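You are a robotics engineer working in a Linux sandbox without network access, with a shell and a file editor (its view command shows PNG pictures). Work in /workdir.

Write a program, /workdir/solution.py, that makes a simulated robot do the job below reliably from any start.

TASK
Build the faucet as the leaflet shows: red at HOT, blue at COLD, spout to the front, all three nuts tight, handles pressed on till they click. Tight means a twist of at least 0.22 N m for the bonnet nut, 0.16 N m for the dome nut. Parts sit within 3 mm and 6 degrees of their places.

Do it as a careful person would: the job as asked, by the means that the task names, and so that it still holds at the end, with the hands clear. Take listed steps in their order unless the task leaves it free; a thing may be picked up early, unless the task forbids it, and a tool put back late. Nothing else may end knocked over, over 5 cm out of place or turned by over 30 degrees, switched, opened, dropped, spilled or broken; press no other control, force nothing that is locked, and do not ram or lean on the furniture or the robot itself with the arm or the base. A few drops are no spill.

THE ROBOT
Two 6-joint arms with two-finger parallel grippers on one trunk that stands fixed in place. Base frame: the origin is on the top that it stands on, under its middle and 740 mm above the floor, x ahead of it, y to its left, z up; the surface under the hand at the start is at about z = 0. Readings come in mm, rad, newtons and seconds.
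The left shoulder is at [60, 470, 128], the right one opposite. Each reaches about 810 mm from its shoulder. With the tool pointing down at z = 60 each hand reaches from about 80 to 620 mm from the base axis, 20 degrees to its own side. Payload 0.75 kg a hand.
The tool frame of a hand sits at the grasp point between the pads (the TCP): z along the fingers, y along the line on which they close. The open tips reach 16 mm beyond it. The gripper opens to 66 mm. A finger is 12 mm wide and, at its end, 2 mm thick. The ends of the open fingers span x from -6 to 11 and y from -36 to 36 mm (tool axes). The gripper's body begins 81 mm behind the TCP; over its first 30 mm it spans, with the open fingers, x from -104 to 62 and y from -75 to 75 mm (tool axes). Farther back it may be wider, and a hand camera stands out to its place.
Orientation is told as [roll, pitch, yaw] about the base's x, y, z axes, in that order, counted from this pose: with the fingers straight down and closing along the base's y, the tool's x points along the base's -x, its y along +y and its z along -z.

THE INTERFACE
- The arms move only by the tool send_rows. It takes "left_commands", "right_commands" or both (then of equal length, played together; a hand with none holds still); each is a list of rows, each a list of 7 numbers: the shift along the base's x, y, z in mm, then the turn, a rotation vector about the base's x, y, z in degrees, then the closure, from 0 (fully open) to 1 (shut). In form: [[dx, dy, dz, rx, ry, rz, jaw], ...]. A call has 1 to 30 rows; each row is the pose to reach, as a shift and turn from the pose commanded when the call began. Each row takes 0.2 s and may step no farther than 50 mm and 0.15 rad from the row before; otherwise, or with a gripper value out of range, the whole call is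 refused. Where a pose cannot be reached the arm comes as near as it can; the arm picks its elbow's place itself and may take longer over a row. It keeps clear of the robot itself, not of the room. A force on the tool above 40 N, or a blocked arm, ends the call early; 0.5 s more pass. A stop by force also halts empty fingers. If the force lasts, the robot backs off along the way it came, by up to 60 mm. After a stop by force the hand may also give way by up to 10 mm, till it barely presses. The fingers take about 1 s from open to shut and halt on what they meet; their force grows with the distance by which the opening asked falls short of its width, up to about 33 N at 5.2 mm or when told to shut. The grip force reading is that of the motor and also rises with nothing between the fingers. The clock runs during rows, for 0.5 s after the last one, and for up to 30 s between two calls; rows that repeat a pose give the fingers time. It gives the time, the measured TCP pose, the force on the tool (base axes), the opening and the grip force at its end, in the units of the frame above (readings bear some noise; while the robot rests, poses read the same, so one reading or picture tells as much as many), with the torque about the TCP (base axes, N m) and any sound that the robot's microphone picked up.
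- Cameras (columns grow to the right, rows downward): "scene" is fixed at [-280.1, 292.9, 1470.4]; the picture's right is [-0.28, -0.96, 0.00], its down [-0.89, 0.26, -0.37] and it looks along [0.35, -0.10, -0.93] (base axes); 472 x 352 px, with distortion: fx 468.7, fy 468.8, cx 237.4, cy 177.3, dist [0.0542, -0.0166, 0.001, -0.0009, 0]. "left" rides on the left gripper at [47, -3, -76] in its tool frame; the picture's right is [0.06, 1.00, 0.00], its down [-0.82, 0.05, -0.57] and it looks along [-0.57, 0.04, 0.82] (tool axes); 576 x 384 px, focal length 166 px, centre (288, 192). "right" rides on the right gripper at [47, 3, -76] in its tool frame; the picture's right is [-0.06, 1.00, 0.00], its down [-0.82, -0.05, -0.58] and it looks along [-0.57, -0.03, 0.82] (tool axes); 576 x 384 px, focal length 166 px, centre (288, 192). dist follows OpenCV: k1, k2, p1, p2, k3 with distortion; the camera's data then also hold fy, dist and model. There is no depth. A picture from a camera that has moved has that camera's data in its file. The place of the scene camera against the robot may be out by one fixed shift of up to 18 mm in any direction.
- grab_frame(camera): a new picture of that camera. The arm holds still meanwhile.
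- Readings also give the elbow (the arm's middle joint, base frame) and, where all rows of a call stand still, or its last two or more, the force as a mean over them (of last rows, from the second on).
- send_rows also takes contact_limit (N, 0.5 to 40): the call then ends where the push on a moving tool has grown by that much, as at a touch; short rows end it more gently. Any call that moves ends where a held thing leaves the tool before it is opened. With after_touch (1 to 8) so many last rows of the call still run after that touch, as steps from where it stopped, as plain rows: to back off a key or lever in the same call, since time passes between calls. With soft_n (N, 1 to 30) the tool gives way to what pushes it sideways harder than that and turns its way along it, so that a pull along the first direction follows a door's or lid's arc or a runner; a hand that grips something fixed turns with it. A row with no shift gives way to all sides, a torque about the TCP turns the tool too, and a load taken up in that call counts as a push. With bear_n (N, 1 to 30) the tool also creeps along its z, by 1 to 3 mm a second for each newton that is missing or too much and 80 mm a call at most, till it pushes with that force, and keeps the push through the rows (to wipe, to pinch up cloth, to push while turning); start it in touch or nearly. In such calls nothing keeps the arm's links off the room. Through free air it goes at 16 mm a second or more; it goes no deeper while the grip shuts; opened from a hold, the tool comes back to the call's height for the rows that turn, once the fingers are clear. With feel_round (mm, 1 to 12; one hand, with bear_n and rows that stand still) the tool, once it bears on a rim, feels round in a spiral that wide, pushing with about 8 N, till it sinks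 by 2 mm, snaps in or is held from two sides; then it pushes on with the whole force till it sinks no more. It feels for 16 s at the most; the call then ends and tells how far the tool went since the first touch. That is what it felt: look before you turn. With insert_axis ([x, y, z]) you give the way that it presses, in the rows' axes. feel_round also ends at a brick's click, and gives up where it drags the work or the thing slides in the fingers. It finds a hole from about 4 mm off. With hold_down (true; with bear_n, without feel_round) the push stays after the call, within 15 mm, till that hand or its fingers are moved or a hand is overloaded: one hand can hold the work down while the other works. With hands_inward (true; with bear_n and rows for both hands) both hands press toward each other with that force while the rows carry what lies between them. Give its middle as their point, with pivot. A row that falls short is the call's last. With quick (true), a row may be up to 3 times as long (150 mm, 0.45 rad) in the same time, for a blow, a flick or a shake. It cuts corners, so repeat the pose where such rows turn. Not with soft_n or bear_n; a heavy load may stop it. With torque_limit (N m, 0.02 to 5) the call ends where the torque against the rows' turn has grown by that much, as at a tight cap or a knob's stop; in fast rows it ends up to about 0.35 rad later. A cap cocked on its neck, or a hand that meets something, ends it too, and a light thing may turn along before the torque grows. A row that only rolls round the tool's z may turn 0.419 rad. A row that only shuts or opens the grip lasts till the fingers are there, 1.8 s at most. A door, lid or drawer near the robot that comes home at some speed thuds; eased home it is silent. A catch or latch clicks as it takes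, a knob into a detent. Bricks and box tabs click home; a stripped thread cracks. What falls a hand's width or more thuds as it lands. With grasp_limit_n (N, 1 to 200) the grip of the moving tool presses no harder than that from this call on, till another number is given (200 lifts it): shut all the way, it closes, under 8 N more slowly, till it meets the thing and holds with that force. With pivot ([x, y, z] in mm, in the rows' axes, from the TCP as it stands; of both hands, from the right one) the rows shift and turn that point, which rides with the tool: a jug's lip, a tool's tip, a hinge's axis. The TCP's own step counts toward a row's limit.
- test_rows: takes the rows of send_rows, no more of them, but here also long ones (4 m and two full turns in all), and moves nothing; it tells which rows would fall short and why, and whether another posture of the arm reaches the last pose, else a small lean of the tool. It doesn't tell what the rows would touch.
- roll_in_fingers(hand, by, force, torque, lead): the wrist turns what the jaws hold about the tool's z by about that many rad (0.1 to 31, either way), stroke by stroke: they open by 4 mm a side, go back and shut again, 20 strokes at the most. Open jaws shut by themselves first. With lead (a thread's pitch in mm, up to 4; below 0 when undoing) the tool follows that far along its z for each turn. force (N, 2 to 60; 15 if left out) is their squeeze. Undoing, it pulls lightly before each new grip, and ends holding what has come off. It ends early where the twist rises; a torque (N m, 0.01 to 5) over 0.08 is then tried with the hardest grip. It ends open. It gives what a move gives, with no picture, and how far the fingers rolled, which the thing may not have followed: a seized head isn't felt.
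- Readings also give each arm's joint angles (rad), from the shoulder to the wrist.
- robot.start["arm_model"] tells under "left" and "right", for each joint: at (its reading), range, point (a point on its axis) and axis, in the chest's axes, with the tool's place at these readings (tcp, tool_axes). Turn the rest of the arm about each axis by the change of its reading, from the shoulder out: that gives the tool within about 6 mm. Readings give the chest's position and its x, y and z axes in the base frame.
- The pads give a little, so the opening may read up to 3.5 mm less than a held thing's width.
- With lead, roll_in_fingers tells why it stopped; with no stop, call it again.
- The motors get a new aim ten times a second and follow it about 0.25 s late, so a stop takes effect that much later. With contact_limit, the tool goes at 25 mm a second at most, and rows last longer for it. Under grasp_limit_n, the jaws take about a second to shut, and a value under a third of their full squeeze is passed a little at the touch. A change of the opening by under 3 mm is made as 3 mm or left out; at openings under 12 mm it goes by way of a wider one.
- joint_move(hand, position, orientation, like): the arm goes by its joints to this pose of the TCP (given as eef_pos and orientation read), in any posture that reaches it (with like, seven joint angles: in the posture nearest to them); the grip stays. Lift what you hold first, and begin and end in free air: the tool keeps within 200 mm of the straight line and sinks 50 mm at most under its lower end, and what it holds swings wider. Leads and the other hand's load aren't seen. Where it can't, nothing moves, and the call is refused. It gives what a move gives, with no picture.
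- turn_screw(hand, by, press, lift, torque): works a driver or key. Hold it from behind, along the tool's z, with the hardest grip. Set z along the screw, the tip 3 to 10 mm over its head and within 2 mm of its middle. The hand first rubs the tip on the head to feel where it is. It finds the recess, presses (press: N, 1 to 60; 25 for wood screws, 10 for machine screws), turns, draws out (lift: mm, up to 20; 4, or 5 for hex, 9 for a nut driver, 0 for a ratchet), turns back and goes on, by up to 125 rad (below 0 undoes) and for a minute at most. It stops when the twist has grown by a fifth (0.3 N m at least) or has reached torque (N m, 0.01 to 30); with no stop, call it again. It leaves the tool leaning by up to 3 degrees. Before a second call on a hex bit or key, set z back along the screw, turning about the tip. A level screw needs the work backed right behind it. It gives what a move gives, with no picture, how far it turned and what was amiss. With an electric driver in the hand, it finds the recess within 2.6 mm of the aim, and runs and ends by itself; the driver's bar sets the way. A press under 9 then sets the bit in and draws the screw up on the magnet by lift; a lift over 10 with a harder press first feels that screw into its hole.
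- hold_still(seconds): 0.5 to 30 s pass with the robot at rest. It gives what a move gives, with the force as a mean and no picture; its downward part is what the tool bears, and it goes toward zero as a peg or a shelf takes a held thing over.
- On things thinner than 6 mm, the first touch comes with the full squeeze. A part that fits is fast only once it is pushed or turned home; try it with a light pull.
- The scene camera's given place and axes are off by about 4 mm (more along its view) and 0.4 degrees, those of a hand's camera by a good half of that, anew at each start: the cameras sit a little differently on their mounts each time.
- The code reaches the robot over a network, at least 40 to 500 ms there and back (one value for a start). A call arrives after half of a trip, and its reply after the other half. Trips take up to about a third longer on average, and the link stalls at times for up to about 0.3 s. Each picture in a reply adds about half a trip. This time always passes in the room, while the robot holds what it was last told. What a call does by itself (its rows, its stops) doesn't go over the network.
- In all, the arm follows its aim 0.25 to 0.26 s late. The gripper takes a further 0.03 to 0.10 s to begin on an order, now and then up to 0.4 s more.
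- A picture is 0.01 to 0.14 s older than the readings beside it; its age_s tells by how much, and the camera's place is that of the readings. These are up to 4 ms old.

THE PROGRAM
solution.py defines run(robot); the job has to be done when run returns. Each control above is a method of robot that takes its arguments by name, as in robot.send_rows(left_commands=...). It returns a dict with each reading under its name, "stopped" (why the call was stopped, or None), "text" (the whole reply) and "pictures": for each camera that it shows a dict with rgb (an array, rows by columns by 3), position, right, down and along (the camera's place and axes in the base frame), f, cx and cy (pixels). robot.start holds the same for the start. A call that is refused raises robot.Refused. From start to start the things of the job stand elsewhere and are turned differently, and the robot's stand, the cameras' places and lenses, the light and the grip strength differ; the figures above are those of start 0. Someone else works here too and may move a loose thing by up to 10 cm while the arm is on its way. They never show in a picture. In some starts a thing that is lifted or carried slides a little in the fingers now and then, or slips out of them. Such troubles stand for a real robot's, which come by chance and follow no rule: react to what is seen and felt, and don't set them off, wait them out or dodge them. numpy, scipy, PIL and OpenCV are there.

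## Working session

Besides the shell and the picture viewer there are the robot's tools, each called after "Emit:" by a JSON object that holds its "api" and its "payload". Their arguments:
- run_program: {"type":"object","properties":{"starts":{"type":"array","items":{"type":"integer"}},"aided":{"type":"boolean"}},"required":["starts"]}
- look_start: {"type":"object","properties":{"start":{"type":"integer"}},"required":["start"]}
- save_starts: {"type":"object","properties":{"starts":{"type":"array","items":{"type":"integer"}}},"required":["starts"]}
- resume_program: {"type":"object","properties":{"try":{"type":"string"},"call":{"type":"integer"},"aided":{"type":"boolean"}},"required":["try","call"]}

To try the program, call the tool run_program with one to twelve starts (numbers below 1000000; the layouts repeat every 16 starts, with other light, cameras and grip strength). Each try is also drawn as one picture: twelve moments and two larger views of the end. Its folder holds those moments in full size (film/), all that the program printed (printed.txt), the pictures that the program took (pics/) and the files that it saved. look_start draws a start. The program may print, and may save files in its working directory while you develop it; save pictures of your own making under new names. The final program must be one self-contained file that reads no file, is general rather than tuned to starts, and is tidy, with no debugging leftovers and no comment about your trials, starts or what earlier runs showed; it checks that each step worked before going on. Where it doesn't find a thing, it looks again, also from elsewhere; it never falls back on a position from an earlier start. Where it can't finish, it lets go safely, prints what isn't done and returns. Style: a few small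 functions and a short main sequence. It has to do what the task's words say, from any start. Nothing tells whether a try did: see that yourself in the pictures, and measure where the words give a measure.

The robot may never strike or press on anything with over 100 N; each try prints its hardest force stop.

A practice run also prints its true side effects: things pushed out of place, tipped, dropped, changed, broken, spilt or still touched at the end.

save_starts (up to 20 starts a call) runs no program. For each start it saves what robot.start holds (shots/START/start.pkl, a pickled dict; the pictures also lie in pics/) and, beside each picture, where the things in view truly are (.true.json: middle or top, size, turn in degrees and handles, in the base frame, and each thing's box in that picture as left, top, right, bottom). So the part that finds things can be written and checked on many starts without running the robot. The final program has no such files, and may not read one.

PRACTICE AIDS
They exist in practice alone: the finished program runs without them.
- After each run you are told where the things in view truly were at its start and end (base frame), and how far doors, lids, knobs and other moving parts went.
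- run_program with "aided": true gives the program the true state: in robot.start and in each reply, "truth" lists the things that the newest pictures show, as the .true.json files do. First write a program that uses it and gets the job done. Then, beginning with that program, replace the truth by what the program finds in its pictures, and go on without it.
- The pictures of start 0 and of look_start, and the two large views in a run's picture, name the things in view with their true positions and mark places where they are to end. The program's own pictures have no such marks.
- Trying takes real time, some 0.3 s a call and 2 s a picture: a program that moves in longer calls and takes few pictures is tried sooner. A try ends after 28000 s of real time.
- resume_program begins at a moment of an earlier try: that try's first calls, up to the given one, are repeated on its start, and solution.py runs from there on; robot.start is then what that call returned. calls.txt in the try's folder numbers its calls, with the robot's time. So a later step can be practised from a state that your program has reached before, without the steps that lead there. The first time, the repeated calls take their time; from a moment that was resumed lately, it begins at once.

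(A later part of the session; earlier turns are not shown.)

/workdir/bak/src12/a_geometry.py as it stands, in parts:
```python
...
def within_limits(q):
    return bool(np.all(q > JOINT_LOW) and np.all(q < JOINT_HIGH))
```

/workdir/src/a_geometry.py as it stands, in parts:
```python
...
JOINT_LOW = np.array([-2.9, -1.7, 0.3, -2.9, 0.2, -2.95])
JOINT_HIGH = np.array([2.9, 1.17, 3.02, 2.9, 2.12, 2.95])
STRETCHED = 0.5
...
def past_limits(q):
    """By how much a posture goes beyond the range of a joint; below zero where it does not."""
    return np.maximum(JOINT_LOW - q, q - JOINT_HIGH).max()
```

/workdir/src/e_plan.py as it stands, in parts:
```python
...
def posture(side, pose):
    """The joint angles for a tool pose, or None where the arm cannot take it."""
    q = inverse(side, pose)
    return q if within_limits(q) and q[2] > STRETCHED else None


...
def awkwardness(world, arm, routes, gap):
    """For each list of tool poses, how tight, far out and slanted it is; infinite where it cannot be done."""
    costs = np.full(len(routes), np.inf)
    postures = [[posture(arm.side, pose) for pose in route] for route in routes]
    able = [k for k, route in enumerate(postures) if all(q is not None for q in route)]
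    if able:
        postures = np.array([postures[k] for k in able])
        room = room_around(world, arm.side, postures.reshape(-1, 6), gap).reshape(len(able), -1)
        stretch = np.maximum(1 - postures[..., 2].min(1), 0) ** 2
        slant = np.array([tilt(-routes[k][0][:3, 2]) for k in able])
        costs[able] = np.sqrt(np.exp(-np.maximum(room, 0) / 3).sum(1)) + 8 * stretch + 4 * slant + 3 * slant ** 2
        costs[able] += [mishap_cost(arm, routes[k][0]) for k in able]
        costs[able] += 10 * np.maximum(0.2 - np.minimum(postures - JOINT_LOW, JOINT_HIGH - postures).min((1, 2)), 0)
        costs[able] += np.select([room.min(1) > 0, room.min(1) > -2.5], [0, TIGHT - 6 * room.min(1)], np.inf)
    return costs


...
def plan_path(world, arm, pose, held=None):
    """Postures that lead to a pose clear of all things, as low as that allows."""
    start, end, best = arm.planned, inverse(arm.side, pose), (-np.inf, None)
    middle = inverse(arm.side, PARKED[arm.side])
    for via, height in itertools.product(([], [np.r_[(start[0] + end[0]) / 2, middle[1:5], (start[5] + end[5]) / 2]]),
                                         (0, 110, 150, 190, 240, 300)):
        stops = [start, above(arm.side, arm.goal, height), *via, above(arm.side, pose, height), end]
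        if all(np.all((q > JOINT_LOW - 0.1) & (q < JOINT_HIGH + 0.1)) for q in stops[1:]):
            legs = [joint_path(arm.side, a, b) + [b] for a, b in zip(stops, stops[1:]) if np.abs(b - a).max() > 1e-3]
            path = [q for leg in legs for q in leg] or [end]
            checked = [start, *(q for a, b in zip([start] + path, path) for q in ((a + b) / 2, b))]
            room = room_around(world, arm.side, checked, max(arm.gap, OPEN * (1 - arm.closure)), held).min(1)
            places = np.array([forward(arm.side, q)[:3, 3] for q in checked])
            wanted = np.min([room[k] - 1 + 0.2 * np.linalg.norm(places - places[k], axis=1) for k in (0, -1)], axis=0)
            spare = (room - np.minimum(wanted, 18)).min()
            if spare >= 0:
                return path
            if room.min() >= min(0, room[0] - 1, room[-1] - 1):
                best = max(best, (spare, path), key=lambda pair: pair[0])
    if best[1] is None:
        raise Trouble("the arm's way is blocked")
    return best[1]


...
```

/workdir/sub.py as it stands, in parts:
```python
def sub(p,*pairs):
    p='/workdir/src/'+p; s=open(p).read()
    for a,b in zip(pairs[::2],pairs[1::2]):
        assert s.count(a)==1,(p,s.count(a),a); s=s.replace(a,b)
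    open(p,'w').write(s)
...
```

```bash
cd /workdir && cat src/g_hands.py
```

```text
# ------------------------------------------------------- picking and placing

def reach_for(world, part, take):
    """Brings the open hand down round a part, looking on the way. Returns the part as seen."""
    arm, grasp, rest = take.arm, np.linalg.inv(part.pose) @ take.tool, world.without(part)
    arm.closure = 1 - take.opening / OPEN
    travel(world, arm, backed(take.tool, 50))
    world.forget(part)
    views = []
    for back in (22, 7):
        views.append(arm.look())
        part = see_loose(rest, part, views if part.name == "spout" else views[-1:])
        trace("loose", views[-1], part)  #dev
        if not is_sure(part) and part.score[0] < 0.55:
            must(arm.slide(backed(arm.goal, 25)))
            raise Trouble("it is no longer where it was")
        must(arm.slide(backed(part.pose @ grasp, back), step=10))
    arm.settle(1.2, 3)
    must(arm.slide(part.pose @ grasp, step=3))
    arm.settle(1.4, 2)
    if apply(part.pose, part.shape.points)[:, 2].max() - apply(arm.goal, TIP * UP)[2] < 3.6:
        must(arm.slide(shifted(arm.goal, -4 * UP), step=1.5))
    return part


def holds(arm, name):
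    kind = kind_of(name)
    return arm.shut and 0.55 * kind.width < arm.gap < kind.width + kind.slack


def check_hold(arm, name):
    if not holds(arm, name):
        raise Trouble("the fingers do not hold it")


def close_in(arm, part):
    """Where the table has kept a slanted hand high, closes it part way and sinks till the part is midway between the pads."""
    kind, slant = kind_of(part.name), arm.goal[2, 1]
    aside = apply(np.linalg.inv(arm.goal) @ part.pose, kind.pinch)[1]
    if abs(slant) > 0.3 and aside / slant < -2:
        must(arm.set_gap(min(kind.width + 10, arm.gap)))
        must(arm.slide(shifted(arm.goal, aside / slant * UP), step=2))


def grasp_part(world, arm, part):
    """Shuts the fingers on a part, which the other hand then lets go. Returns it in the tool's frame."""
    close_in(arm, part)
    trace("closed in", arm)  #dev
    must(arm.set_gap(0))
    trace("shut", arm)  #dev
    check_hold(arm, part.name)
    if world.other_than(arm).shut:
        let_go(world.other_than(arm), OPEN)
    held = np.linalg.inv(arm.pose) @ part.pose
    return part.moved(shifted(held, [0, -apply(held, kind_of(part.name).pinch)[1], 0]))


def lift_up(world, arm, held):
    """Lifts a gripped part and looks how it sits in the fingers."""
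    must(arm.slide(shifted(arm.goal, (50 if held.name == "spout" else 35) * UP), step=8))
    check_hold(arm, held.name)
    see_held(world, arm.look(), held)


def tool_for(held, move, lift=0.0):
    """The tool pose, near the planned one, that brings a held part to a height over its goal."""
    goal, planned, turns = move.aim, move.put.tool[:3, :3], kind_of(held.name).turns
    axes = swivel(planned @ held.axis, goal.axis) @ planned
    if turns < 24:
        spin = heading(goal.pose[:3, :3].T @ axes @ held.pose[:3, 0])
        axes = turn(-wrap(spin, 2 * np.pi / turns) * goal.axis) @ axes
    return frame(goal.at + lift * UP - axes @ held.at, axes)


def let_go(arm, opening):
    """Eases off, opens the fingers and draws them back."""
    arm.follow([arm.joints], firm=False)
    arm.set_gap(opening)
    must(arm.slide(backed(arm.goal, 50), step=12))


def set_down(world, move, held):
    """Puts a held part on the table: as planned or, if the arm cannot turn it that way, as it hangs in the fingers.

    A part that does not stand upright may roll or tip, and has to be found anew."""
    arm = move.put.arm
    if any(posture(arm.side, tool_for(held, move, lift)) is None for lift in (40, 0)):
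        pose = move.put.tool @ held.pose
        move.goal = held.moved(shifted(pose, -apply(pose, held.shape.points)[:, 2].min() * UP))
    travel(world, arm, tool_for(held, move, 40), held)
    check_hold(arm, held.name)
    see_held(world, arm.look(), held)
    must(arm.slide(tool_for(held, move, 9), step=12))
    arm.settle(2, 2)
    for lift in (4, 1, -2):
        must(arm.slide(tool_for(held, move, lift), step=1.5))
        if arm.pose[2, 3] < tool_for(held, move, 0.5)[2, 3]:
            break
    trace("set down", arm)  #dev
    check_hold(arm, held.name)
    part = held.moved(shifted(move.goal.pose, (apply(arm.pose, held.at) - move.goal.at) * [1, 1, 0]))
    world.loose.append(part)
    let_go(arm, move.put.opening)
    if part.axis[2] < 0.99:
        world.forget(part)


def check_carry(world, move, held):
    """Looks how the part sits in the fingers and where the base is. Returns the part's offset from its aim."""
    view, place = move.put.arm.look(), np.linalg.inv(world.base.pose) @ move.goal.pose
    check_hold(move.put.arm, held.name)
    watch_base(world, view, held.moved(view.tool @ held.pose))
    see_held(world, view, held)
    move.goal.pose = world.base.pose @ place
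    trace("offset", apply(view.tool, held.at) - move.aim.at)  #dev
    return apply(view.tool, held.at) - move.aim.at


def line_up(world, move, held):
    """Brings a held part from above its place to rest just over the close fit, by sight."""
    arm, kind = move.put.arm, kind_of(held.name)
    check_carry(world, move, held)
    if kind.clear > kind.entry:
        must(arm.slide(tool_for(held, move, kind.clear + 6 - kind.home)))
        arm.settle(2, 2)
    for _ in range(3):
        must(arm.slide(tool_for(held, move, kind.entry + 4 - kind.home), step=6))
        arm.settle(0.7, 4)
        if np.hypot(*check_carry(world, move, held)[:2]) < 1:
            break


def rock(arm):
    """Circles the tool, wider and wider, until what it holds sinks in. Returns whether it did."""
    centre = arm.goal
    for radius in (1.5, 2.5, 3.5):
        must(arm.follow([inverse(arm.side, shifted(centre, radius * out)) for out in (*circle(8), np.zeros(3))]))
        trace("rock", arm)  #dev
        if arm.lag < 2.5:
            return True
    return False


def has_swivelled(world, arm, spout):
    """Whether the held spout's hub is seen to stay behind as the hand goes down."""
    seen = spout.moved(spout.pose)
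    see_held(world, arm.look(), seen)
    return (arm.pose @ seen.pose)[2, 0] < -0.1


def lower(world, move, held):
    """Lowers a held part over its place for as long as it goes and the hand has room."""
    arm, kind, spout = move.put.arm, kind_of(held.name), held.name == "spout"
    lifts = [*np.arange(kind.entry - kind.home, max(kind.entry - kind.home - 10, 0), -3.0)]
    lowest, gap, home = kind.caught - kind.home - 10 if spout else 0, arm.gap, tool_for(held, move)
    for lift in (*lifts, *np.linspace(lifts[-1], lowest, int((lifts[-1] - lowest) / 6) + 2)[1:]):
        pose = shifted(home, lift * UP)
        if kind.home + lift < kind.caught - 4 and room_around(world, arm.side, [inverse(arm.side, pose)], arm.gap).min() < -1:
            break
        must(arm.slide(pose, step=2))
        trace("lower", arm)  #dev
        if abs(arm.gap - gap) > 1 or (spout and has_swivelled(world, arm, held)):
            break
        if arm.lag > 3.5 and (kind.home + lift + arm.lag < kind.caught + 0.5 or not rock(arm)):
            break


def put_on(world, move, held):
    """Puts a held part on the base, and lets go once it is caught there."""
    arm, kind, spout = move.put.arm, kind_of(held.name), held.name == "spout"
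    travel(world, arm, tool_for(held, move, kind.clear + 16 - kind.home), held)
    for attempt in range(4):
        move.dip = (0.04 + 0.015 * attempt) * spout
        line_up(world, move, held)
        lower(world, move, held)
        offset = check_carry(world, move, held)
        if arm.clicked or (kind.home + offset[2] < kind.caught + 1.5 and np.hypot(*offset[:2]) < (14 if spout else 3)):
            world.mounted.append(move.goal)
            return let_go(arm, move.put.opening)
        must(arm.slide(shifted(arm.goal, (kind.clear + 14 - kind.home - offset[2] + arm.lag) * UP), step=5))
    raise Trouble("it does not go on")


def hand_over(world, move, held, receive):
    """Offers a held part to the other hand, which takes it and stands it on the table."""
    arm, grasp = move.put.arm, np.linalg.inv(move.goal.pose) @ receive.tool
    travel(world, arm, move.put.tool, held)
    check_hold(arm, held.name)
    see_held(world, arm.look(), held)
    part = held.moved(arm.pose @ held.pose)
    receive.tool = part.pose @ grasp
    onward = way_out(world, part, receive)
    if onward.goal is part:
        raise Trouble("there is no place to stand it")
    world.loose.append(part)
    try:
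        carry(world, part, onward, set_down)
    finally:
        world.loose[:] = [thing for thing in world.loose if thing is not part]


def put_aside(world, part, take, held):
    """Frees the hand of a part after a mishap: on open table if it can, or else on whatever is under it."""
    arm = take.arm
    for _ in range(3):
        if holds(arm, part.name):
            arm.setbacks.append(arm.pose)
            arm.slide(shifted(arm.goal, 30 * UP), step=6)
            see_held(world, arm.look(), held)
            with suppress(Trouble):
                set_down(world, way_out(world, part, take), held)
    if holds(arm, part.name):
        arm.slide(shifted(arm.goal, -apply(arm.goal @ held.pose, held.shape.points)[:, 2].min() * UP), step=5, contact_limit=8)


def carry(world, part, move, deliver):
    """Picks a part up and has it delivered. After a mishap the hand is left empty."""
    arm, held = move.take.arm, None
    part = reach_for(world, part, move.take)
    try:
        held = grasp_part(world, arm, part)
        lift_up(world, arm, held)
        deliver(world, move, held)
    except Trouble:
        if held and holds(arm, part.name):
            put_aside(world, part, move.take, held)
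        elif arm.shut and deliver is put_on and np.hypot(*(arm.pose - move.put.tool)[:2, 3]) < 30:
            world.mounted.append(move.goal)
        if arm.shut:
            world.last_seen[part.name] = arm.pose[:3, 3]
            let_go(arm, min(max(move.take.opening, arm.gap + 8), OPEN))
        raise


def pull_clear(world, part):
    """Drags a part that lies too close to something for a proper grasp toward open table, with the spout out of the way."""
    x, y, _ = apply(np.linalg.inv(world.base.pose), part.middle)
    for other in world.mounted:
        if other.name == "spout" and abs(x) < 90 and -250 < y < 0:
            straighten(world, other, np.copysign(0.7, -x))
    rest, skin = world.without(part), apply(part.pose, part.shape.points)
    middle = apply(part.pose, kind_of(part.name).pinch) if part.name == "spout" else part.middle
    shift = max(45 * circle(16), key=lambda shift: np.minimum(rest.depth(np.linspace(middle, middle + shift, 5)), 50).mean()
                - 0.1 * np.linalg.norm(middle + shift - [300, 100, 0]))
    tips = frame([*middle[:2], skin[:, 2].min() + 4])
    try:
        drag(world, [tips @ frame(axes=turn_z(yaw) @ turn_y(pitch)) @ fingertips_at((0, 0, 0), 0)
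                     for yaw in YAWS for pitch in (-0.4, 0, 0.4)], min(2 * part.shape.size + 8, OPEN), frame(shift))
    finally:
        world.forget(part)


def bring(world, goal):
    """Makes one move of a part toward its goal on the base, finding the part first if need be."""
    while world.missing(goal.name):
        search(world, goal.name)
    part = max((part for part in world.loose if part.name == goal.name), key=lambda part: part.at[1])
    if upside_down(part):
        move, receive = plan_hand_over(world, part)
        deliver = partial(hand_over, receive=receive)
    else:
        move = plan_move(world, part, goal)
        deliver = put_on if move and move.goal is goal else set_down
    if not move:
        return pull_clear(world, part)
    trace("move", goal.name, move)  #dev
    carry(world, part, move, deliver)


# ------------------------------------------- screwing, pressing and shifting

PITCH = 1.5


def free_rolls(world, arm, pose, gap):
    """The widest range through which the hand can roll at an upright tool pose."""
    q, rolls = inverse(arm.side, pose), np.linspace(-2.85, 2.85, 39)
    free = room_around(world, arm.side, [np.r_[q[:5], roll] for roll in rolls], gap).min(1) > 0
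    free &= within_limits(np.r_[q[:5], 0]) and q[2] > STRETCHED
    runs = [[roll for roll, _ in run] for ok, run in itertools.groupby(zip(rolls, free), key=lambda pair: pair[1]) if ok]
    widest = max(runs, key=len, default=[0.0])
    return widest[0], widest[-1]


def wind_up(arm, torque):
    """Turns on in small steps for as long as the twist builds up. Returns whether it reached the torque."""
    for count in range(12):
        arm.roll(min(arm.planned[5] + 0.018, 3.03), firm=False, rest=2)
        trace("wind", arm)  #dev
        if arm.twist > torque or (count >= 2 and arm.twist < 0.13):
            break
    return arm.twist > torque


def stroke(arm, brisk, end, torque):
    """Turns what the fingers hold, slowly from one wrist angle on, up to another. Returns whether it got tight."""
    for angle, step in ((min(brisk, end), 0.13), (end, 0.05)):
        while arm.planned[5] < angle - 0.01:
            if (arm.roll(angle, step, firm=False, torque_limit=0.15) or arm.twist > 0.15) and wind_up(arm, torque):
                return True
    return False


def tighten(world, nut, lift):
    """Screws a nut down from a height over its place, stroke by stroke. Returns whether it took its torque."""
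    kind, turned, needed = kind_of(nut.name), 0.0, lift / PITCH * 2 * np.pi
    opening = kind.width + 12

    def grip_pose():
        return frame(nut.at + (TIP + 3.5 + max((needed - turned) * PITCH / (2 * np.pi) - 2, 1)) * UP, DOWN)

    arm = max(world.arms, key=lambda arm: np.ptp(free_rolls(world, arm, grip_pose(), opening)))
    start, end = free_rolls(world, arm, grip_pose(), opening)
    if end - start < 0.5:
        raise Trouble("there is no room to turn it")
    arm.closure = 1 - opening / OPEN
    travel(world, arm, backed(forward(arm.side, np.r_[inverse(arm.side, grip_pose())[:5], start]), 40))
    tight = False
    while not tight and turned < needed + 15:
        must(arm.roll(start))
        watch_base(world, arm.look())
        must(arm.slide(forward(arm.side, np.r_[inverse(arm.side, grip_pose())[:5], start]), step=8))
        arm.settle(1.1, 3)
        must(arm.set_gap(0))
        trace("stroke grip", arm)  #dev
        if not holds(arm, nut.name):
            break
        tight = stroke(arm, start + needed - turned - 5, end, kind.torque)
        turned += arm.joints[5] - start
        trace("stroke", arm, turned)  #dev
        arm.follow([arm.joints], firm=False)
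        arm.set_gap(opening)
    let_go(arm, opening)
    return tight


def press(world, part, lift, force):
    """Presses a part down with the fingertips until it clicks or the push has grown by the force. Returns whether it clicked."""
    top, gap = kind_of(part.name).top
    routes = [[fingertips_at(part.at + (top + by) * UP, yaw) for by in (lift + 25, lift + 6, 4)] for yaw in YAWS]
    arm, (high, near, home) = easiest(world.without(part), routes, gap)
    arm.closure = 1 - gap / OPEN
    travel(world, arm, high)
    must(arm.slide(near))
    arm.settle(1, 3)
    limit, stop = min(arm.push + force, 36), None
    while not (arm.clicked or stop) and arm.push < limit and arm.lag < force and arm.pose[2, 3] > home[2, 3] - 12:
        stop = arm.slide(shifted(arm.goal, (-3 if arm.push < limit - 12 else -1.5) * UP), step=1.6)
        trace("press", arm)  #dev
    must(arm.slide(high, step=8))
    return arm.clicked


def drag(world, tools, opening, change):
    """Grips a thing by the easiest of some tool poses and moves it over its support. Returns how far the hand came."""
    arm, (tool, high, _) = easiest(world, [[tool, backed(tool, 60), backed(change @ tool, 60)] for tool in tools], opening)
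    arm.closure = 1 - opening / OPEN
    travel(world, arm, high)
    must(arm.slide(tool, step=10))
    arm.settle(1.2, 3)
    must(arm.set_gap(0))
    start = arm.pose
    arm.slide(change @ start, step=2)
    trace("drag", arm)  #dev
    shift = (arm.pose - start)[:3, 3] * [1, 1, 0]
    let_go(arm, opening)
    return shift
```

```bash
cd /workdir && cat sub.py && cat > /tmp/e1.py <<'EOF'
from sub import sub
sub('src/e_plan.py','return q if within_limits(q) and q[2] > STRETCHED else None','return q if past_limits(q) < 0 and q[2] > STRETCHED else None')
sub('src/g_hands.py','free &= within_limits(np.r_[q[:5], 0]) and q[2] > STRETCHED','free &= past_limits(np.r_[q[:5], 0]) < 0 and q[2] > STRETCHED')
sub('src/e_plan.py','10 * np.maximum(0.2 - np.minimum(postures - JOINT_LOW, JOINT_HIGH - postures).min((1, 2)), 0)','10 * np.maximum([0.2 + past_limits(route) for route in postures], 0)')
sub('src/e_plan.py','if all(np.all((q > JOINT_LOW - 0.1) & (q < JOINT_HIGH + 0.1)) for q in stops[1:]):','if past_limits(np.array(stops[1:])) < 0.1:')
EOF
./py /tmp/e1.py && diff bak/src12/a_geometry.py src/a_geometry.py; diff bak/src12/b_arm.py src/b_arm.py; diff bak/src12/e_plan.py src/e_plan.py; diff bak/src12/g_hands.py src/g_hands.py; cat src/c4_fit.py src/c8_astray.py
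```

```text
def sub(p,*pairs):
    p='/workdir/src/'+p; s=open(p).read()
    for a,b in zip(pairs[::2],pairs[1::2]):
        assert s.count(a)==1,(p,s.count(a),a); s=s.replace(a,b)
    open(p,'w').write(s)
def cut(p,start,end,new):
    p='/workdir/src/'+p; s=open(p).read(); a=s.index(start); b=s.index(end,a+1) if end else len(s)
    open(p,'w').write(s[:a]+new+s[b:])
130c130
<     def check_step(self):
---
>     def check_step(self, tolerance=16.0):
132c132
<         if np.linalg.norm((self.pose - self.goal)[:3, 3]) < 16:
---
>         if np.linalg.norm((self.pose - self.goal)[:3, 3]) < tolerance:
138c138
<         """Goes to a pose along a straight line, unless that swings the elbow against the wall."""
---
>         """Goes to a pose along a straight line, unless that leaves the joints' ranges or swings the elbow against the wall."""
139a140,141
>         if max(map(past_limits, path)) > max(past_limits(self.planned), 0) + 0.05:
>             return "the pose is out of reach"
154c156
<         self.sag = self.sag + 0.4 * surprise
---
>         self.sag = np.clip(self.sag + 0.4 * surprise, -0.035, 0.035)
159a162
>             must(self.check_step(24))
# ----------------------------------------------------------- model fitting

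SIGHT_STEPS = np.geomspace(1.2, 130, 24)


@dataclass(eq=False)
class Thing:
    name: str
    pose: np.ndarray
    shape: Shape = None
    score: tuple = (0.0, 0.0)

    def __post_init__(self):
        self.shape = self.shape or SHAPES[self.name]

    @property
    def at(self):
        return self.pose[:3, 3]

    @property
    def axis(self):
        return self.pose[:3, 2]

    @property
    def middle(self):
        return apply(self.pose, self.shape.middle)

    @property
    def merit(self):
        return self.score[0] ** 2 * self.score[1]

    def moved(self, pose):
        return Thing(self.name, pose, self.shape)

    def distance(self, points):
        return self.shape.distance((points - self.at) @ self.pose[:3, :3])


def in_sight(view, points, things):
    """Which points the view shows, unhidden by the fingers or the things."""
    seen = view.sample(view.free, points) > 0
    for thing in things:
        rays = unit(view.eye - points)
        along = np.maximum(((thing.middle - points) * rays).sum(1), 0)
        near = seen & (np.linalg.norm(points + along[:, None] * rays - thing.middle, axis=1) < thing.shape.size)
        if near.any():
            depth = thing.distance(points[near, None] + rays[near, None] * SIGHT_STEPS[:, None])
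            seen[near] = (depth.min(1) > -0.25) & (thing.distance(points[near]) > -0.4)
    return seen


def visible_edges(thing, view, others):
    step = np.clip(np.linalg.norm(thing.middle - view.eye) / 70, 1.2, 4)
    points, directions = thing.shape.edges(apply(np.linalg.inv(thing.pose), view.eye), step)
    seen = in_sight(view, apply(thing.pose, points), [thing, *others])
    return points[seen], directions[seen]


def edge_pixels(view, pose, points, directions):
    """Where edges lie in the picture, and their normals there."""
    pixels = view.project(apply(pose, points))
    return pixels, unit(view.project(apply(pose, points + 0.1 * directions)) - pixels)[:, ::-1] * [1, -1]


def edge_strength(view, pixels, normals, offsets):
    """How clearly the picture has an edge with these normals, 0 to 1, at offsets along them."""
    slopes = read_pixels(view.slopes, pixels[:, None] + offsets[:, None] * normals[:, None])
    n = normals[:, None, None].astype(np.float32)
    across = ((slopes[..., :3] * n[..., 0] + slopes[..., 3:] * n[..., 1]) ** 2).sum(-1)
    strength = np.sqrt(np.maximum(across - 2 * ((slopes ** 2).sum(-1) - across), 0))
    return strength / (strength + 0.04)


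def edge_clearness(view, pose, points, directions):
    """For each point of a model's edges, how clearly the picture has that edge."""
    return edge_strength(view, *edge_pixels(view, pose, points, directions), np.array([-0.7, 0, 0.7])).max(1)


def nearest_edges(view, pixels, normals, reach):
    """For each model point, the offset to the picture's best edge nearby, and that edge's strength."""
    offsets = np.arange(-2 * reach - 1, 2 * reach + 1.01, 0.5)
    strength = edge_strength(view, pixels, normals, offsets)
    before, here, after = strength[:, :-2], strength[:, 1:-1], strength[:, 2:]
    merit = here * ((here > before) & (here >= after)) * np.exp(-0.25 * (offsets[1:-1] / reach) ** 2)
    best = np.arange(len(pixels)), merit.argmax(1)
    refine = 0.25 * (after - before)[best] / np.maximum((2 * here - before - after)[best], 1e-4)
    return offsets[1:-1][best[1]] + np.clip(refine, -0.3, 0.3), merit[best]


def fit(thing, views, spread, others=(), pivot=None, reaches=(3, 2, 1.2, 0.8)):
    """Moves a thing until its edges lie on those of the pictures.

    The spread tells how far it may shift along, and turn about, each axis of the pivot frame."""
    pivot = frame(thing.middle) if pivot is None else pivot
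    basis = np.kron(np.eye(2), pivot[:3, :3]) * spread
    start, centre, x = thing, pivot[:3, 3], np.zeros(6)
    for reach in reaches:
        edges = [visible_edges(thing, view, others) for view in views]
        for _ in range(2):
            rows, misses, weights = [np.zeros((0, 6))], [[]], [[]]
            for view, (points, directions) in zip(views, edges):
                if len(points) > 5:
                    pixels, normals = edge_pixels(view, thing.pose, points, directions)
                    miss, weight = nearest_edges(view, pixels, normals, reach)
                    world = apply(thing.pose, points)
                    pull = np.column_stack([((view.project(world + 0.1 * way) - pixels) * normals).sum(1) * 10
                                            for way in np.eye(3)])
                    rows.append(np.hstack([pull, np.cross(world - centre, pull)]) @ basis)
                    misses.append(miss)
                    weights.append(weight ** 2)
            rows, misses, weights = map(np.concatenate, (rows, misses, weights))
            step = np.zeros(6)
            for _ in range(5):
                weighted = rows.T * weights / (1 + ((misses - rows @ step) / (0.5 * reach)) ** 2)
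                step = np.linalg.solve(weighted @ rows + np.eye(6), weighted @ misses - x)
            x += step
            twist = basis @ x
            thing = start.moved(frame(centre + twist[:3], turn(twist[3:])) @ frame(-centre) @ start.pose)
    return thing


# ------------------------------------------- parts that lean on other things

def resting_poses(world, name, near, reach):
    """For one attitude after another, the poses near a point in which a part would stay if let down on what is there."""
    shape = SHAPES[name]
    middle, span = shape.points.mean(0), int((reach + 1.5 * shape.size) / CELL)
    cells = plane_grid(near * [1, 1, 0] - [span * CELL, span * CELL, 0], [0, CELL, 0], [CELL, 0, 0], 2 * span, 2 * span)
    heights = np.max([(z + 1) * (world.depth(cells + z * UP) < 0) for z in np.arange(1, 140, 2, np.float32)], axis=0)
    walls, step = cv2.dilate(heights, disc(4)), max(int(shape.size / 25), 2)
    spots = step * np.argwhere(np.linalg.norm((cells - near)[::step, ::step, :2], axis=2) < reach)
    for axes in Rotation.random(int(shape.size ** 2), 0).as_matrix():
        skin = (shape.points[::len(shape.points) // 200] - middle) @ axes.T
        under = (spots @ [2 * span, 1])[:, None] + np.round(skin[:, :2] / CELL).astype(int) @ [2 * span, 1]
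        lifts = (heights.take(under) - skin[:, 2]).max(1, keepdims=True)
        touching = lifts + skin[:, 2] - walls.take(under) < 1.5 + 0.08 * shape.size
        steady = (touching.astype(np.float32) @ (skin @ circle(8).T > -2)).all(1) & (lifts[:, 0] < 135)
        poses = np.tile(frame(-axes @ middle, axes), (steady.sum(), 1, 1))
        poses[:, :3, 3] += cells[tuple(spots[steady].T)] + lifts[steady] * UP
        yield poses


def paint_share(shape, poses, views):
    """For each pose, the share of the shape's skin that shows its own paint."""
    skin = painted_skin(shape, poses, 60)
    sizes, shown = np.array([paint_shown(view, *skin) for view in views]).swapaxes(0, 1)
    return (sizes * shown).sum((0, 2)) / (sizes.sum((0, 2)) + 1e-5)


def rough_edges(thing, views):
    """How clearly the views show edges close to those of the thing."""
    pixels = [edge_pixels(view, thing.pose, *visible_edges(thing, view, ())) for view in views]
    strengths = [edge_strength(view, *marks, np.arange(-2.0, 3)).max(1) for view, marks in zip(views, pixels)]
    return np.concatenate([np.zeros(30), *strengths]).mean()


def most_promising(name, batches, views):
    """Of batches of poses, the few that best match the views' paints and edges."""
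    poses, ranks, chance = np.zeros((0, 4, 4)), np.zeros(0), np.random.default_rng(0)
    for batch in filter(len, batches):
        rank = np.minimum(paint_share(SHAPES[name], batch, views), 0.65) + 0.01 * chance.random(len(batch))
        poses, ranks = np.concatenate([poses, batch[rank > 0.25]]), np.r_[ranks, rank[rank > 0.25]]
        if len(poses) > 8000:
            poses, ranks = poses[np.argsort(ranks)[-6000:]], np.sort(ranks)[-6000:]
    merits = [paint_share(SHAPES[name], pose[None], views)[0] * rough_edges(Thing(name, pose), views) ** 2 for pose in poses]
    return poses[np.argsort(merits)[-20:]]


def leaning_candidates(world, name, views, near, reach):
    """The ways in which a part may have come to rest in any attitude near a point, each fitted to the views, the best first."""
    shape = SHAPES[name]
    poses = most_promising(name, resting_poses(world, name, near, reach), views)
    jolts = np.array([frame(shape.middle + 3 * by[:3], turn(4 / shape.size * by[3:])) @ frame(-shape.middle)
                      for by in np.random.default_rng(0).normal(size=(200, 6))])
    poses = most_promising(name, [pose @ jolts for pose in poses], views)
    things = [fit(Thing(name, pose), views, [3, 3, 3, 0.1, 0.1, 0.1], world.things) for pose in poses]
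    for thing in things:
        thing.score = rate(thing, views, world.things)
    return sorted(things, key=lambda thing: -thing.merit)

Traceback (most recent call last):
  File "/tmp/e1.py", line 2, in <module>
    sub('src/e_plan.py','return q if within_limits(q) and q[2] > STRETCHED else None','return q if past_limits(q) < 0 and q[2] > STRETCHED else None')
    ~~~^^^^^^^^^^^^^^^^^^^^^^^^^^^^^^^^^^^^^^^^^^^^^^^^^^^^^^^^^^^^^^^^^^^^^^^^^^^^^^^^^^^^^^^^^^^^^^^^^^^^^^^^^^^^^^^^^^^^^^^^^^^^^^^^^^^^^^^^^^^^^^^
  File "/workdir/sub.py", line 2, in sub
    p='/workdir/src/'+p; s=open(p).read()
                           ~~~~^^^
FileNotFoundError: [Errno 2] No such file or directory: '/workdir/src/src/e_plan.py'
```

```bash
cd /workdir && cat src/c5_find.py src/c2_models.py; cat off.py show.py dbg.py rec.py
```

```text
# ---------------------------------------------------------- finding things

CELL = 2.0
GRID = plane_grid([-40, -360, 0], [0, CELL, 0], [CELL, 0, 0], 560, 380)


def paint_map(views, height):
    """The paints that the views show on a level plane; the nearest view counts most."""
    strips = []
    for points in np.array_split(GRID + height * UP, 20):
        total, weights = 0, 1e-6
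        for view in views:
            pixels = view.project(points)
            weight = read_pixels(view.free, pixels) * (4e4 / ((points - view.eye) ** 2).sum(-1)) ** 1.5
            total, weights = total + read_pixels(view.paints, pixels) * weight[..., None], weights + weight
        strips.append((total / weights[..., None]).astype(np.float16))
    return np.concatenate(strips)


level_map = lru_cache(8)(paint_map)


def disc(radius):
    size = 2 * int(radius / CELL) + 1
    return cv2.getStructuringElement(cv2.MORPH_ELLIPSE, (size, size))


def patches(layer, radius):
    """Middles of the round patches in a map, the clearest first."""
    inner, outer = (cv2.filter2D(layer.astype(np.float32), -1, disc(r) / disc(r).sum()) for r in (radius, 1.42 * radius + 3))
    contrast = np.pad((inner - outer)[10:-10, 10:-10], 10)
    peaks = (contrast == cv2.dilate(contrast, disc(12))) & (contrast > 0.04)
    return GRID[peaks][np.argsort(-contrast[peaks])]


def painted_skin(shape, poses, count):
    """Points of the skin whose paint is known, in each pose, with their normals and paints."""
    painted = np.flatnonzero(shape.paints != OTHER)
    chosen = painted[(np.arange(count) * 0.618 % 1 * len(painted)).astype(int)]
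    turned = np.swapaxes(poses[:, :3, :3], 1, 2)
    return shape.points[chosen] @ turned + poses[:, None, :3, 3], shape.normals[chosen] @ turned, shape.paints[chosen]


def paint_shown(view, points, normals, paints):
    """How large each skin point is in the view, and how much it has its paint. Chrome is grey where it mirrors the room."""
    pixels, rays = view.project(points), view.eye - points
    distance = np.linalg.norm(rays, axis=-1)
    facing = (rays * normals).sum(-1) / distance
    telling = (paints != CHROME) | (2 * facing * normals[..., 2] - rays[..., 2] / distance > 0.1)
    size = np.maximum(facing, 0) * telling * read_pixels(view.free, pixels) / distance ** 2
    return size, read_pixels(view.paints, pixels)[:, np.arange(len(paints)), paints % 6]


def likeness(shape, poses, views, count):
    """For each pose, how much more of the shape's skin shows its own paint than does not."""
    skin = painted_skin(shape, poses, count)
    return sum((size * (shown - 0.4)).sum(1) for size, shown in (paint_shown(view, *skin) for view in views))


def likeliest(name, poses, views, count=200):
    poses = np.array(poses)
    chunks = np.array_split(poses, len(poses) * count // 20000 + 1)
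    return Thing(name, poses[np.argmax(np.concatenate([likeness(SHAPES[name], chunk, views, count) for chunk in chunks]))])


def rate(thing, views, others=()):
    """How clearly the views show the thing's edges and its paints, each from 0 to 1."""
    edges, paints = np.array([0, 4e-5]), np.array([0, 1e-5])
    skin = painted_skin(thing.shape, thing.pose[None], 400)
    for view in views:
        points, directions = visible_edges(thing, view, others)
        if len(points) > 5:
            clearness = edge_clearness(view, thing.pose, points, directions)
            edges += np.array([clearness.sum(), len(points)]) / np.sum((view.eye - thing.middle) ** 2)
        size, shown = paint_shown(view, *skin)
        size = size[0] * in_sight(view, skin[0][0] + 0.3 * skin[1][0], [thing, *others])
        paints += [size @ shown[0], size.sum()]
    return edges[0] / edges[1], paints[0] / paints[1]


def best_rated(things, views, others):
    for thing in things:
        thing.score = rate(thing, views, others)
    return max(things, key=lambda thing: thing.merit)


def fit_resting(starts, views, spread, others, may_lean):
    """The best fit of a part from some poses at rest. The spout's mirroring edges must show another lean plainly."""
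    kept = best_rated([fit(start, views, spread, others) for start in starts], views, others)
    if not may_lean:
        return kept
    wider = np.add(spread, [0, 0, 1.4, 0.1, 0.1, 0])
    free = best_rated([fit(start, views, wider, others) for start in (kept, starts[0])], views, others)
    free.score = free.score[0] - 0.07 * (free.name == "spout"), free.score[1]
    return max(kept, free, key=lambda thing: thing.merit)


def best_views(views, point, others=(), count=5):
    """The nearest views that have a point in sight."""
    seeing = [view for view in views if in_sight(view, np.array([point], float), others)[0]]
    return sorted(seeing, key=lambda view: np.linalg.norm(view.eye - point))[:count]


def spread_out(pose, reach, step, yaws):
    """The pose shifted over a square and turned by each of the yaws, in degrees."""
    shifts = np.arange(-reach, reach + 0.1, step)
    return [frame(pose[:3, 3] + [x, y, 0], turn_z(np.radians(yaw)) @ pose[:3, :3])
            for x in shifts for y in shifts for yaw in yaws]


def find_large(name, poses, views):
    thing = likeliest(name, poses, views)
    thing = likeliest(name, spread_out(thing.pose, 12, 4, (-4, -2, 0, 2, 4)), views, 600)
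    return fit(thing, views, [8, 8, 1, 0, 0, 0.06], reaches=(4, 3, 2, 1.2))


def find_base(views):
    seats = patches(paint_map(views, 72)[..., BRASS], 14)[:25]
    poses = [frame((a + b) / 2, turn_z(heading(b - a))) for a, b in itertools.combinations(seats, 2)
             if abs(np.linalg.norm(b - a) - 2 * SEAT_SPACING) < 16]
    if not poses:
        raise Trouble("the base is not in sight")
    base = find_large("base", poses, views)
    dots = apply(base.pose, [(x, y, 40) for y in (-42, 42) for x in (-124.7, 124.7)])
    shown = sum(view.sample(view.paints, dots) * in_sight(view, dots + UP, [base])[:, None] for view in views)
    if shown[0, RED] + shown[1, BLUE] < shown[3, RED] + shown[2, BLUE]:
        base = base.moved(base.pose @ frame(axes=turn_z(np.pi)))
    return base


def find_board(views):
    places = patches(paint_map(views, 12)[..., WOOD], 80)[:3]
    board = find_large("board", [p for at in places for p in spread_out(frame(at), 60, 20, range(0, 180, 10))], views)
    turned = board.moved(board.pose @ frame(axes=turn_z(np.pi)))
    return max(board, turned, key=lambda way: rate(Thing("fittings", way.pose), views)[0])


def find_leaflet(views):
    return find_large("leaflet", spread_out(frame((520, 170, 0), turn_y(np.radians(-62.5))), 120, 15, (-5, 0, 5)), views)


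@dataclass
class Look:
    """How a part shows from above in one of the ways it can rest."""
    paint: int
    spot: tuple
    radius: float
    yaws: int = 1
    lean: tuple = (0, 0, 0)  # degrees about z, then x, then y


def cartridge_looks(paint):
    return [Look(paint, (0, 0, 26), 10), *(Look(paint, (0, 0, 16), 12, 24, (0, 0, lean)) for lean in (104, 74))]


def handle_looks(paint):
    leaning = [Look(paint, (0, 0, 18), 20, 36, lean) for lean in ((45, 0, 58), (27, 0, 45), (-27, 0, 45))]
    return [Look(paint, (0, 0, 21), 26, 36), Look(paint, (0, 0, 16), 26, 36, (0, 0, 180)), *leaning]


SPOUT_NOD = 12.5  # degrees by which the spout leans when it stands on its hub and its nozzle
LOOKS = {
    "spout": [*(Look(GREY, (0, 0, 43), 19, 120, (0, 0, nod)) for nod in (0, SPOUT_NOD, 17)),
              Look(GREY, (0, 0, 21), 20, 120, (0, 90, 2.5)), Look(GREY, (0, 0, 21), 20, 120, (0, -90, 2.5))],
    "hot handle": handle_looks(RED),
    "cold handle": handle_looks(BLUE),
    "hot cartridge": cartridge_looks(RED),
    "cold cartridge": cartridge_looks(BLUE),
    "bonnet nut": [Look(BRASS, (0, 0, 14), 17), Look(BRASS, (0, 0, 2), 17, 1, (0, 0, 180)),
                   Look(BRASS, (0, 0, 8), 13, 24, (0, 0, 90))],
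    "bearing ring": [Look(GREY, (0, 0, 4), 20)],
    "bell cover": [Look(GREY, (0, 0, 28), 19), Look(GREY, (0, 0, 2), 25, 1, (0, 0, 180)),
                   Look(GREY, (0, 0, 12), 18, 24, (0, 0, 101))],
    "dome nut": [Look(GREY, (0, 0, 18), 17), Look(GREY, (0, 0, 0), 19, 1, (0, 0, 180)),
                 Look(GREY, (0, 0, 9), 14, 24, (0, 0, 90))],
}


# ------------------------------------------------- the things of the job

SEAT_SPACING = 101.6
PIPE = unit(np.array([123.0, 0.0, 55.0]))


def cartridge_shape(paint):
    return Shape(Lathe([(0, 0, paint), (7.5, 0, paint), (8.5, 1, paint), (8.5, 17, BRASS), (11, 17, BRASS), (11, 19, BRASS),
                        (8, 19, paint), (8, 32, paint), (7, 33, paint), (3.8, 33, BRASS), (3.8, 48, BRASS), (3, 49, BRASS),
                        (0, 49, BRASS)]))


def handle_shape(paint):
    hub = Lathe([(4, 0, paint), (10, 0, paint), (11, 8, paint), (11, 25, paint), (10.3, 26, paint), (9.3, 26, GREY),
                 (0, 26, OTHER), (0, 14, OTHER), (4, 14, OTHER)])
    spoke = [(r, z, paint) for r, z in ((0, 9), (3.6, 9), (3.6, 21), (5, 24), (5, 26.5), (3.5, 29), (0, 30))]
    return Shape(hub, *(Lathe(spoke, frame(20 * UP, turn_z(k * np.pi / 2) @ turn_y(np.pi / 2))) for k in range(4)))


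def base_shape():
    seat = [(0, 55, BRASS), (12, 55, BRASS), (12, 64, BRASS), (13.3, 65, BRASS), (13.3, 73.5, BRASS), (12, 75, BRASS),
            (9.5, 75, BRASS), (9.3, 60, BRASS), (0, 60, BRASS)]
    post = [(0, 55, GREY), (21.5, 55, GREY), (21.5, 66, GREY), (12, 66, BRASS), (12, 113, BRASS), (10.5, 115, BRASS),
            (8, 115, BRASS), (8, 124.5, BRASS), (6.5, 126, BRASS), (0, 126, BRASS)]
    return Shape(Slab((0, 0, 20), (300, 110, 40), WOOD), Slab((0, 0, 50), (262, 58, 20), GREY, 29), Lathe(post),
                 *(Lathe(seat, frame((x, 0, 0))) for x in (-SEAT_SPACING, SEAT_SPACING)),
                 *(rod((x, -42, 39), (x, -42, 40.3), 6.8, paint) for x, paint in ((-124.7, RED), (124.7, BLUE))))


def spout_shape():
    hub = Lathe([(12.3, 0, CHROME), (19.5, 0, CHROME), (19.5, 43, CHROME), (12.3, 43, OTHER)])
    bends = [(15, 0, 21.5), (53, 0, 25.5), (176, 0, 80.5), (186, 0, 79), (190.5, 0, 70), (190.5, 0, 56)]
    nozzle = rod((190.5, 0, 38), (190.5, 0, 57), 10.8, CHROME)
    return Shape(hub, *(rod(a, b, 8.2, CHROME) for a, b in zip(bends, bends[1:])), nozzle)


def fittings_shape():
    """The sockets, bars and pegs on the parts board."""
    socket = [(9, 12, WOOD), (12.5, 12, WOOD), (12.5, 22, WOOD), (9, 22, WOOD)]
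    return Shape(*(Lathe(socket, frame((x, -35, 0))) for x in (-9, 67)),
                 *(Slab((x, -35, 16), (6, 30, 8), WOOD) for x in (-99, -81)),
                 rod((100, 38, 12), (100, 38, 40), 11.5, WOOD), rod((-90, 38, 12), (-90, 38, 50), 9, WOOD))


SHAPES = {
    "base": base_shape(),
    "board": Shape(Slab((0, 0, 6), (280, 150, 12), WOOD)),
    "fittings": fittings_shape(),
    "leaflet": Shape(Slab((148.5, 0, -1), (297, 420, 2), GREY)),
    "hot cartridge": cartridge_shape(RED),
    "cold cartridge": cartridge_shape(BLUE),
    "bonnet nut": Shape(Lathe([(13.5, 0, BRASS), (16.6, 0, BRASS), (16.6, 15, BRASS), (16, 16, BRASS), (8.5, 16, OTHER),
                               (8.5, 13, OTHER), (13.5, 13, OTHER)])),
    "bell cover": Shape(Lathe([(18.3, 0, CHROME), (25.5, 0, CHROME), (25.5, 2.5, CHROME), (23, 8, CHROME), (21, 20, CHROME),
                               (18.5, 28, CHROME), (8.5, 28, OTHER), (8.5, 23, OTHER), (18.3, 23, OTHER)])),
    "bearing ring": Shape(Lathe([(12.4, 0, GREY), (19.5, 0, GREY), (19.5, 4, GREY), (12.4, 4, GREY)])),
    "spout": spout_shape(),
    "dome nut": Shape(Lathe([(8, 0, CHROME), (19, 0, CHROME), (19, 13, CHROME), (18, 16, GREY), (13, 19.7, GREY),
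                             (0, 22, OTHER), (0, 13, OTHER), (8, 13, OTHER)])),
    "hot handle": handle_shape(RED),
    "cold handle": handle_shape(BLUE),
}


"""offline helpers: rebuild Views from a run's log"""
from lib import *
from tools import *
np.set_printoptions(precision=1,suppress=True,linewidth=200)
class FakeRobot:
    def __init__(s,start): s.start=start
def replay(run):
    D=pickle.load(open(f'/workdir/runs/{run}/log.pkl','rb'))
    rb=FakeRobot(D['start']); arms={s:Arm(rb,s) for s in('left','right')}
    for n in D['notes']:
        if n[1]=='errors':
            arms[n[2]].errors=n[3]
            if len(n)>4: arms[n[2]].mount=n[4]
    tags={n[0]-1:n[3] for n in D['notes'] if n[1]=='view'}
    views=[]; files=iter(sorted((p for p in glob.glob(f'/workdir/runs/{run}/pics/*.png') if int(p.split('/')[-1].split('_')[0])>0),key=lambda p:int(p.split('/')[-1].split('_')[0])))
    for i,(name,kw,r) in enumerate(D['log']):
        if name=='grab_frame':
            p=r['pictures'][kw['camera']]
            if p['rgb'] is None: p['rgb']=np.ascontiguousarray(cv2.imread(next(files))[...,::-1])
            if kw['camera']=='scene': continue
            a=arms[kw['camera']]; v=View(a,r['pictures'][a.side]); v.tag=tags.get(i,''); v.call=i+1; v.truth=r.get('truth'); views.append(v)
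        elif name!='test_rows':
            for a in arms.values(): a.reply=r
    for a in arms.values():
        vs=[v for v in views if v.arm is a][:len(TOURS[a.side])]
        if vs: a.table_tint=table_tint(vs); a.white=white_level(vs)
    return D,arms,views
def crop(v,P,half,size=400,img=None):
    """undistorted virtual-camera crop centred on point P, upright; half = half width in mm"""
    P=np.array(P,float); z=unit(P-v.eye); x=unit(np.cross(z,UP)) if abs(z[2])<0.97 else unit(np.cross(z,-v.camera[:3,1])); y=np.cross(z,x)
    g=np.linspace(-half,half,size); G=P+g[None,:,None]*x+g[:,None,None]*y
    px=v.project(G).astype(np.float32)
    im=cv2.remap(v.rgb if img is None else img,px[...,0],px[...,1],cv2.INTER_CUBIC)
    def to(Q):
        d=np.asarray(Q,float)-v.eye; d=d*((P-v.eye)@z/(d@z))[...,None]+v.eye-P
        return (np.stack([d@x,d@y],-1)+half)/(2*half)*(size-1)
    return im,to
def overlay(v,shape,pose,P,half,size=450,col=(0,255,0)):
    im,to=crop(v,P,half,size); im=im.copy()
    eye=apply(np.linalg.inv(pose),v.eye); p,d=shape.edges(eye,1.5)
    st=np.geomspace(1.2,120,22); vis=(shape.distance(p[:,None]+unit(eye-p)[:,None]*st[:,None]).min(1)>-0.25)&(shape.distance(p)>-.4)
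    for x,y in to(apply(pose,p[vis])): cv2.circle(im,(int(round(x)),int(round(y))),0,col,-1); cv2.circle(im,(int(round(x))+1,int(round(y))),0,col,-1)
    return im
TOURLOG={int(p.split('start')[1])%16:p.split('/')[-1] for p in glob.glob('/workdir/runs/00[89]_start*')}
def true_pose(t):
    n={'faucet base':'base','swivel spout':'spout'}.get(t['name'],t['name'])
    if n not in SHAPES: return None
    c=t['centre']; z=t['foot_top_z'][0]; a=turn_z(np.radians(t['yaw']))
    if n=='spout':
        a=turn_z(np.radians(t['yaw']-90)); return Thing(n,frame(np.array([c[0],c[1],z])-a@[91,0,0],a))
    return Thing(n,frame([c[0],c[1],z],a))
COLS=np.array([(255,0,0),(0,0,255),(255,210,0),(170,170,170),(0,170,0),(70,30,0)],np.float32)
def paintim(p): return np.clip(p@COLS,0,255).astype(np.uint8)
def tourviews(s):
    D,arms,views=replay(TOURLOG[s])
    for a,(e,m) in zip((arms['left'],arms['right']),pickle.load(open(f'/workdir/cal/cal{s}.pkl','rb'))): a.errors=e; a.mount=m
    for v in views: v.locate()
    return arms,views
"""show.py out run:call[:half] ... : crops with the fitted model of that call"""
from off import *
import sys
ims=[];cache={}
for a in sys.argv[2:]:
    run,call,*h=a.split(':'); run=glob.glob(f'/workdir/runs/{run.replace("_","_start")}')[0].split('/')[-1]
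    if run not in cache: cache[run]=replay(run)
    D,arms,views=cache[run]; v=max((v for v in views if v.call<=int(call)),key=lambda v:v.call)
    fits=[n for n in D['notes'] if n[1]=='fit' and n[3]==v.call]
    if not fits or h==['full']: ims.append(cv2.resize(v.rgb,(600,400))[:,100:500] if h!=['full'] else cv2.resize(v.rgb,(400,400))); continue
    n=fits[-1]; th=Thing(n[4],n[5]); half=float(h[0]) if h else th.shape.size*1.8
    ims+=[crop(v,th.middle,half,400)[0],overlay(v,th.shape,th.pose,th.middle,half,400)]
save(sys.argv[1],sheet([cv2.resize(i,(300,300)) for i in ims],4,1))
"""world of a run at some call, from truth + survey notes"""
from off import *
import lib
lib.trace=lambda *a:None
def world_of(run):
    D,arms,views=replay(run.replace('_','_start'))
    th=[n for n in D['notes'] if n[1]=='things'][0][2]
    T=[Thing(n,p.copy()) for n,p in th]
    w=World([arms['left'],arms['right']],views[:18],T[0],T[1]); w.loose=T[4:]
    return w,views,D
def drop(w,name,near=None):
    ps=[p for p in w.loose if p.name==name]
    w.loose.remove(max(ps,key=lambda p:p.at[1]))


import pickle as _pk, time as _time, traceback as _tb
np.set_printoptions(precision=1,suppress=True,linewidth=200)
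_REC=None; _OUT=[]
def _say(*a): _OUT.append(' '.join(map(str,a)))
class Recorder:
    def __init__(s, robot):
        s.robot=robot; s.start=robot.start; s.Refused=robot.Refused; s.log=[]; s.notes=[]
    def __getattr__(s, name):
        def call(**kw):
            r=getattr(s.robot,name)(**kw); s.log.append((name,kw,{**r,'text':'','pictures':{k:{**p,'rgb':None} for k,p in r.get('pictures',{}).items()}}))
            if name=='send_rows':
                x=[l for l in r['text'].split('\n') if 'out of reach' in l or not l.startswith(('left','right','chest','t:','stops so far','hardest press'))]
                if x: _say(f'#{len(s.log)}  !!',*x)
            return r
        return call
    def seen(s,view): s.last=view; view.call=len(s.log); view.truth=s.log[-1][2].get('truth',[])
    def note(s,*a): s.notes.append((len(s.log),)+a)
    def dump(s):
        _pk.dump(dict(start=s.start,log=s.log,notes=s.notes),open('log.pkl','wb')); open('trace.txt','w').write('\n'.join(_OUT)+'\n')
def _true(view,th):
    n={'base':'faucet base','spout':'swivel spout'}.get(th.name,th.name)
    T=[t for t in view.truth if t['name']==n]
    if not T: return ''
    t=min(T,key=lambda t:np.linalg.norm(t['centre']-th.middle))
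    return f" true-seen {t['centre']-th.middle} foot {t['foot_top_z'][0]:.0f} tilt {t['tilt']:.0f} yaw {t['yaw']:.0f}"
def trace(tag,*a):
    r=_REC; h=f'#{len(r.log)} {tag}:'
    if tag=='found' and 0: pass
    elif isinstance(a[0],View):
        v,th=a; r.note('fit',tag,v.call,th.name,th.pose.copy(),th.score)
        x=f" hand {apply(np.linalg.inv(v.tool),th.at)}" if tag=='held' else ''
        _say(h,th.name,th.at,f'tilt {np.degrees(tilt(th.axis)):.0f} yaw {np.degrees(heading(th.pose[:3,0])):.1f} score %.2f/%.2f'%tuple(th.score)+x+_true(v,th))
    elif isinstance(a[0],Arm):
        m=a[0]; p,c=m.pose,m.goal
        _say(h,p[:3,3],'miss',p[:3,3]-c[:3,3],'F',np.array(m.reading('contact_force')),'Tz %.2f q6 %.2f gap'%(m.reading('ft_torque')[2],m.joints[5]),m.gap,*(np.round(x,2) for x in a[1:]))
    elif tag=='move':
        m=a[1]; _say('\n'+h,a[0],m.take.arm.side,'cost %.1f'%m.cost,'at',m.take.tool[:3,3],'to',m.goal.at,'tilts %.0f %.0f'%tuple(np.degrees(tilt(-g.tool[:3,2])) for g in (m.take,m.put)),'cpu %.0f'%_time.process_time())
    elif tag=='found':
        if len(r.log)>42:
            v=r.last; n=a[0][0].name if a[0] else '?'
            _say(h,n,*[f'{t.at} tilt {np.degrees(tilt(t.axis)):.0f} %.2f/%.2f'%tuple(t.score)+_true(v,t) for t in a[1]] or ['none',[(t.middle,round(t.merit,2)) for t in a[0][:1]],[(t['centre'],t['tilt']) for t in v.truth if t['name'].endswith(n)]],'cpu %.0f'%_time.process_time())
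            for t in a[1]: r.note('fit',tag,v.call,t.name,t.pose.copy(),t.score)
    elif tag=='survey':
        w=a[0]
        for m in w.arms: r.note('errors',m.side,m.errors.copy(),m.mount.copy())
        r.note('things',[(t.name,t.pose.copy()) for t in w.things])
        _say(h,'base',w.base.at,[(t.name,round(float(np.prod(t.score)),2)) for t in w.loose])
    else: _say(h,*a)
_run=run
def run(robot):
    global _REC
    _REC=Recorder(robot)
    try: _run(_REC)
    except Exception: print(_tb.format_exc()[-1500:]); _say(_tb.format_exc())
    finally:
        import resource; _say('peak MB',resource.getrusage(0).ru_maxrss//1024,'cpu %.0f'%_time.process_time()); _REC.dump()
```

```bash
cd /workdir && sed -i "s#'src/#'#" /tmp/e1.py && ./py /tmp/e1.py && grep -n "within_limits\|past_limits" src/* && cat /tmp/sh.py /tmp/pl.py && cat runs/031_start309/printed.txt && ./py /tmp/sh.py 031_start309 a 624 627 887 889 892
```

```text
src/a_geometry.py:134:def past_limits(q):
src/b_arm.py:140:        if max(map(past_limits, path)) > max(past_limits(self.planned), 0) + 0.05:
src/e_plan.py:29:    return q if past_limits(q) < 0 and q[2] > STRETCHED else None
src/e_plan.py:77:        costs[able] += 10 * np.maximum([0.2 + past_limits(route) for route in postures], 0)
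src/e_plan.py:304:        if past_limits(np.array(stops[1:])) < 0.1:
src/g_hands.py:279:    free &= past_limits(np.r_[q[:5], 0]) < 0 and q[2] > STRETCHED
import sys,cv2,glob,numpy as np
run,out=sys.argv[1:3]; ims=[]
for n in sys.argv[3:]:
    f=glob.glob(f'/workdir/runs/{run}/pics/{n}_*.png')[0]; im=cv2.resize(cv2.imread(f),(480,320)); cv2.putText(im,n,(5,25),0,.9,(0,255,255),2); ims.append(im)
while len(ims)%3: ims.append(ims[0]*0)
cv2.imwrite(f'/workdir/v/{out}.png',np.vstack([np.hstack(ims[i:i+3]) for i in range(0,len(ims),3)]))
import json,glob,os,sys
run,a,b=sys.argv[1],float(sys.argv[2]),float(sys.argv[3])
calls=[l.split() for l in open(f'runs/{run}/calls.txt') if l[0].isdigit()]
g=[c for c in calls if c[3]=='grab_frame']
P=sorted(f for f in glob.glob(f'runs/{run}/pics/*.json') if not os.path.basename(f).startswith('000'))
print(len(g),len(P))
for c,f in zip(g,P):
    if a<float(c[1])<b:
        j=json.load(open(f)); print(c[0],c[1],os.path.basename(f),j['position'],j['along'])
Mishap with the bell cover: stopped in row 10 (left hand): the held thing left the tool; the commanded pose is now the measured one
Mishap with the spout: it does not go on
Stopped: it is not on its place. Not done: turning the spout to the front.
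```

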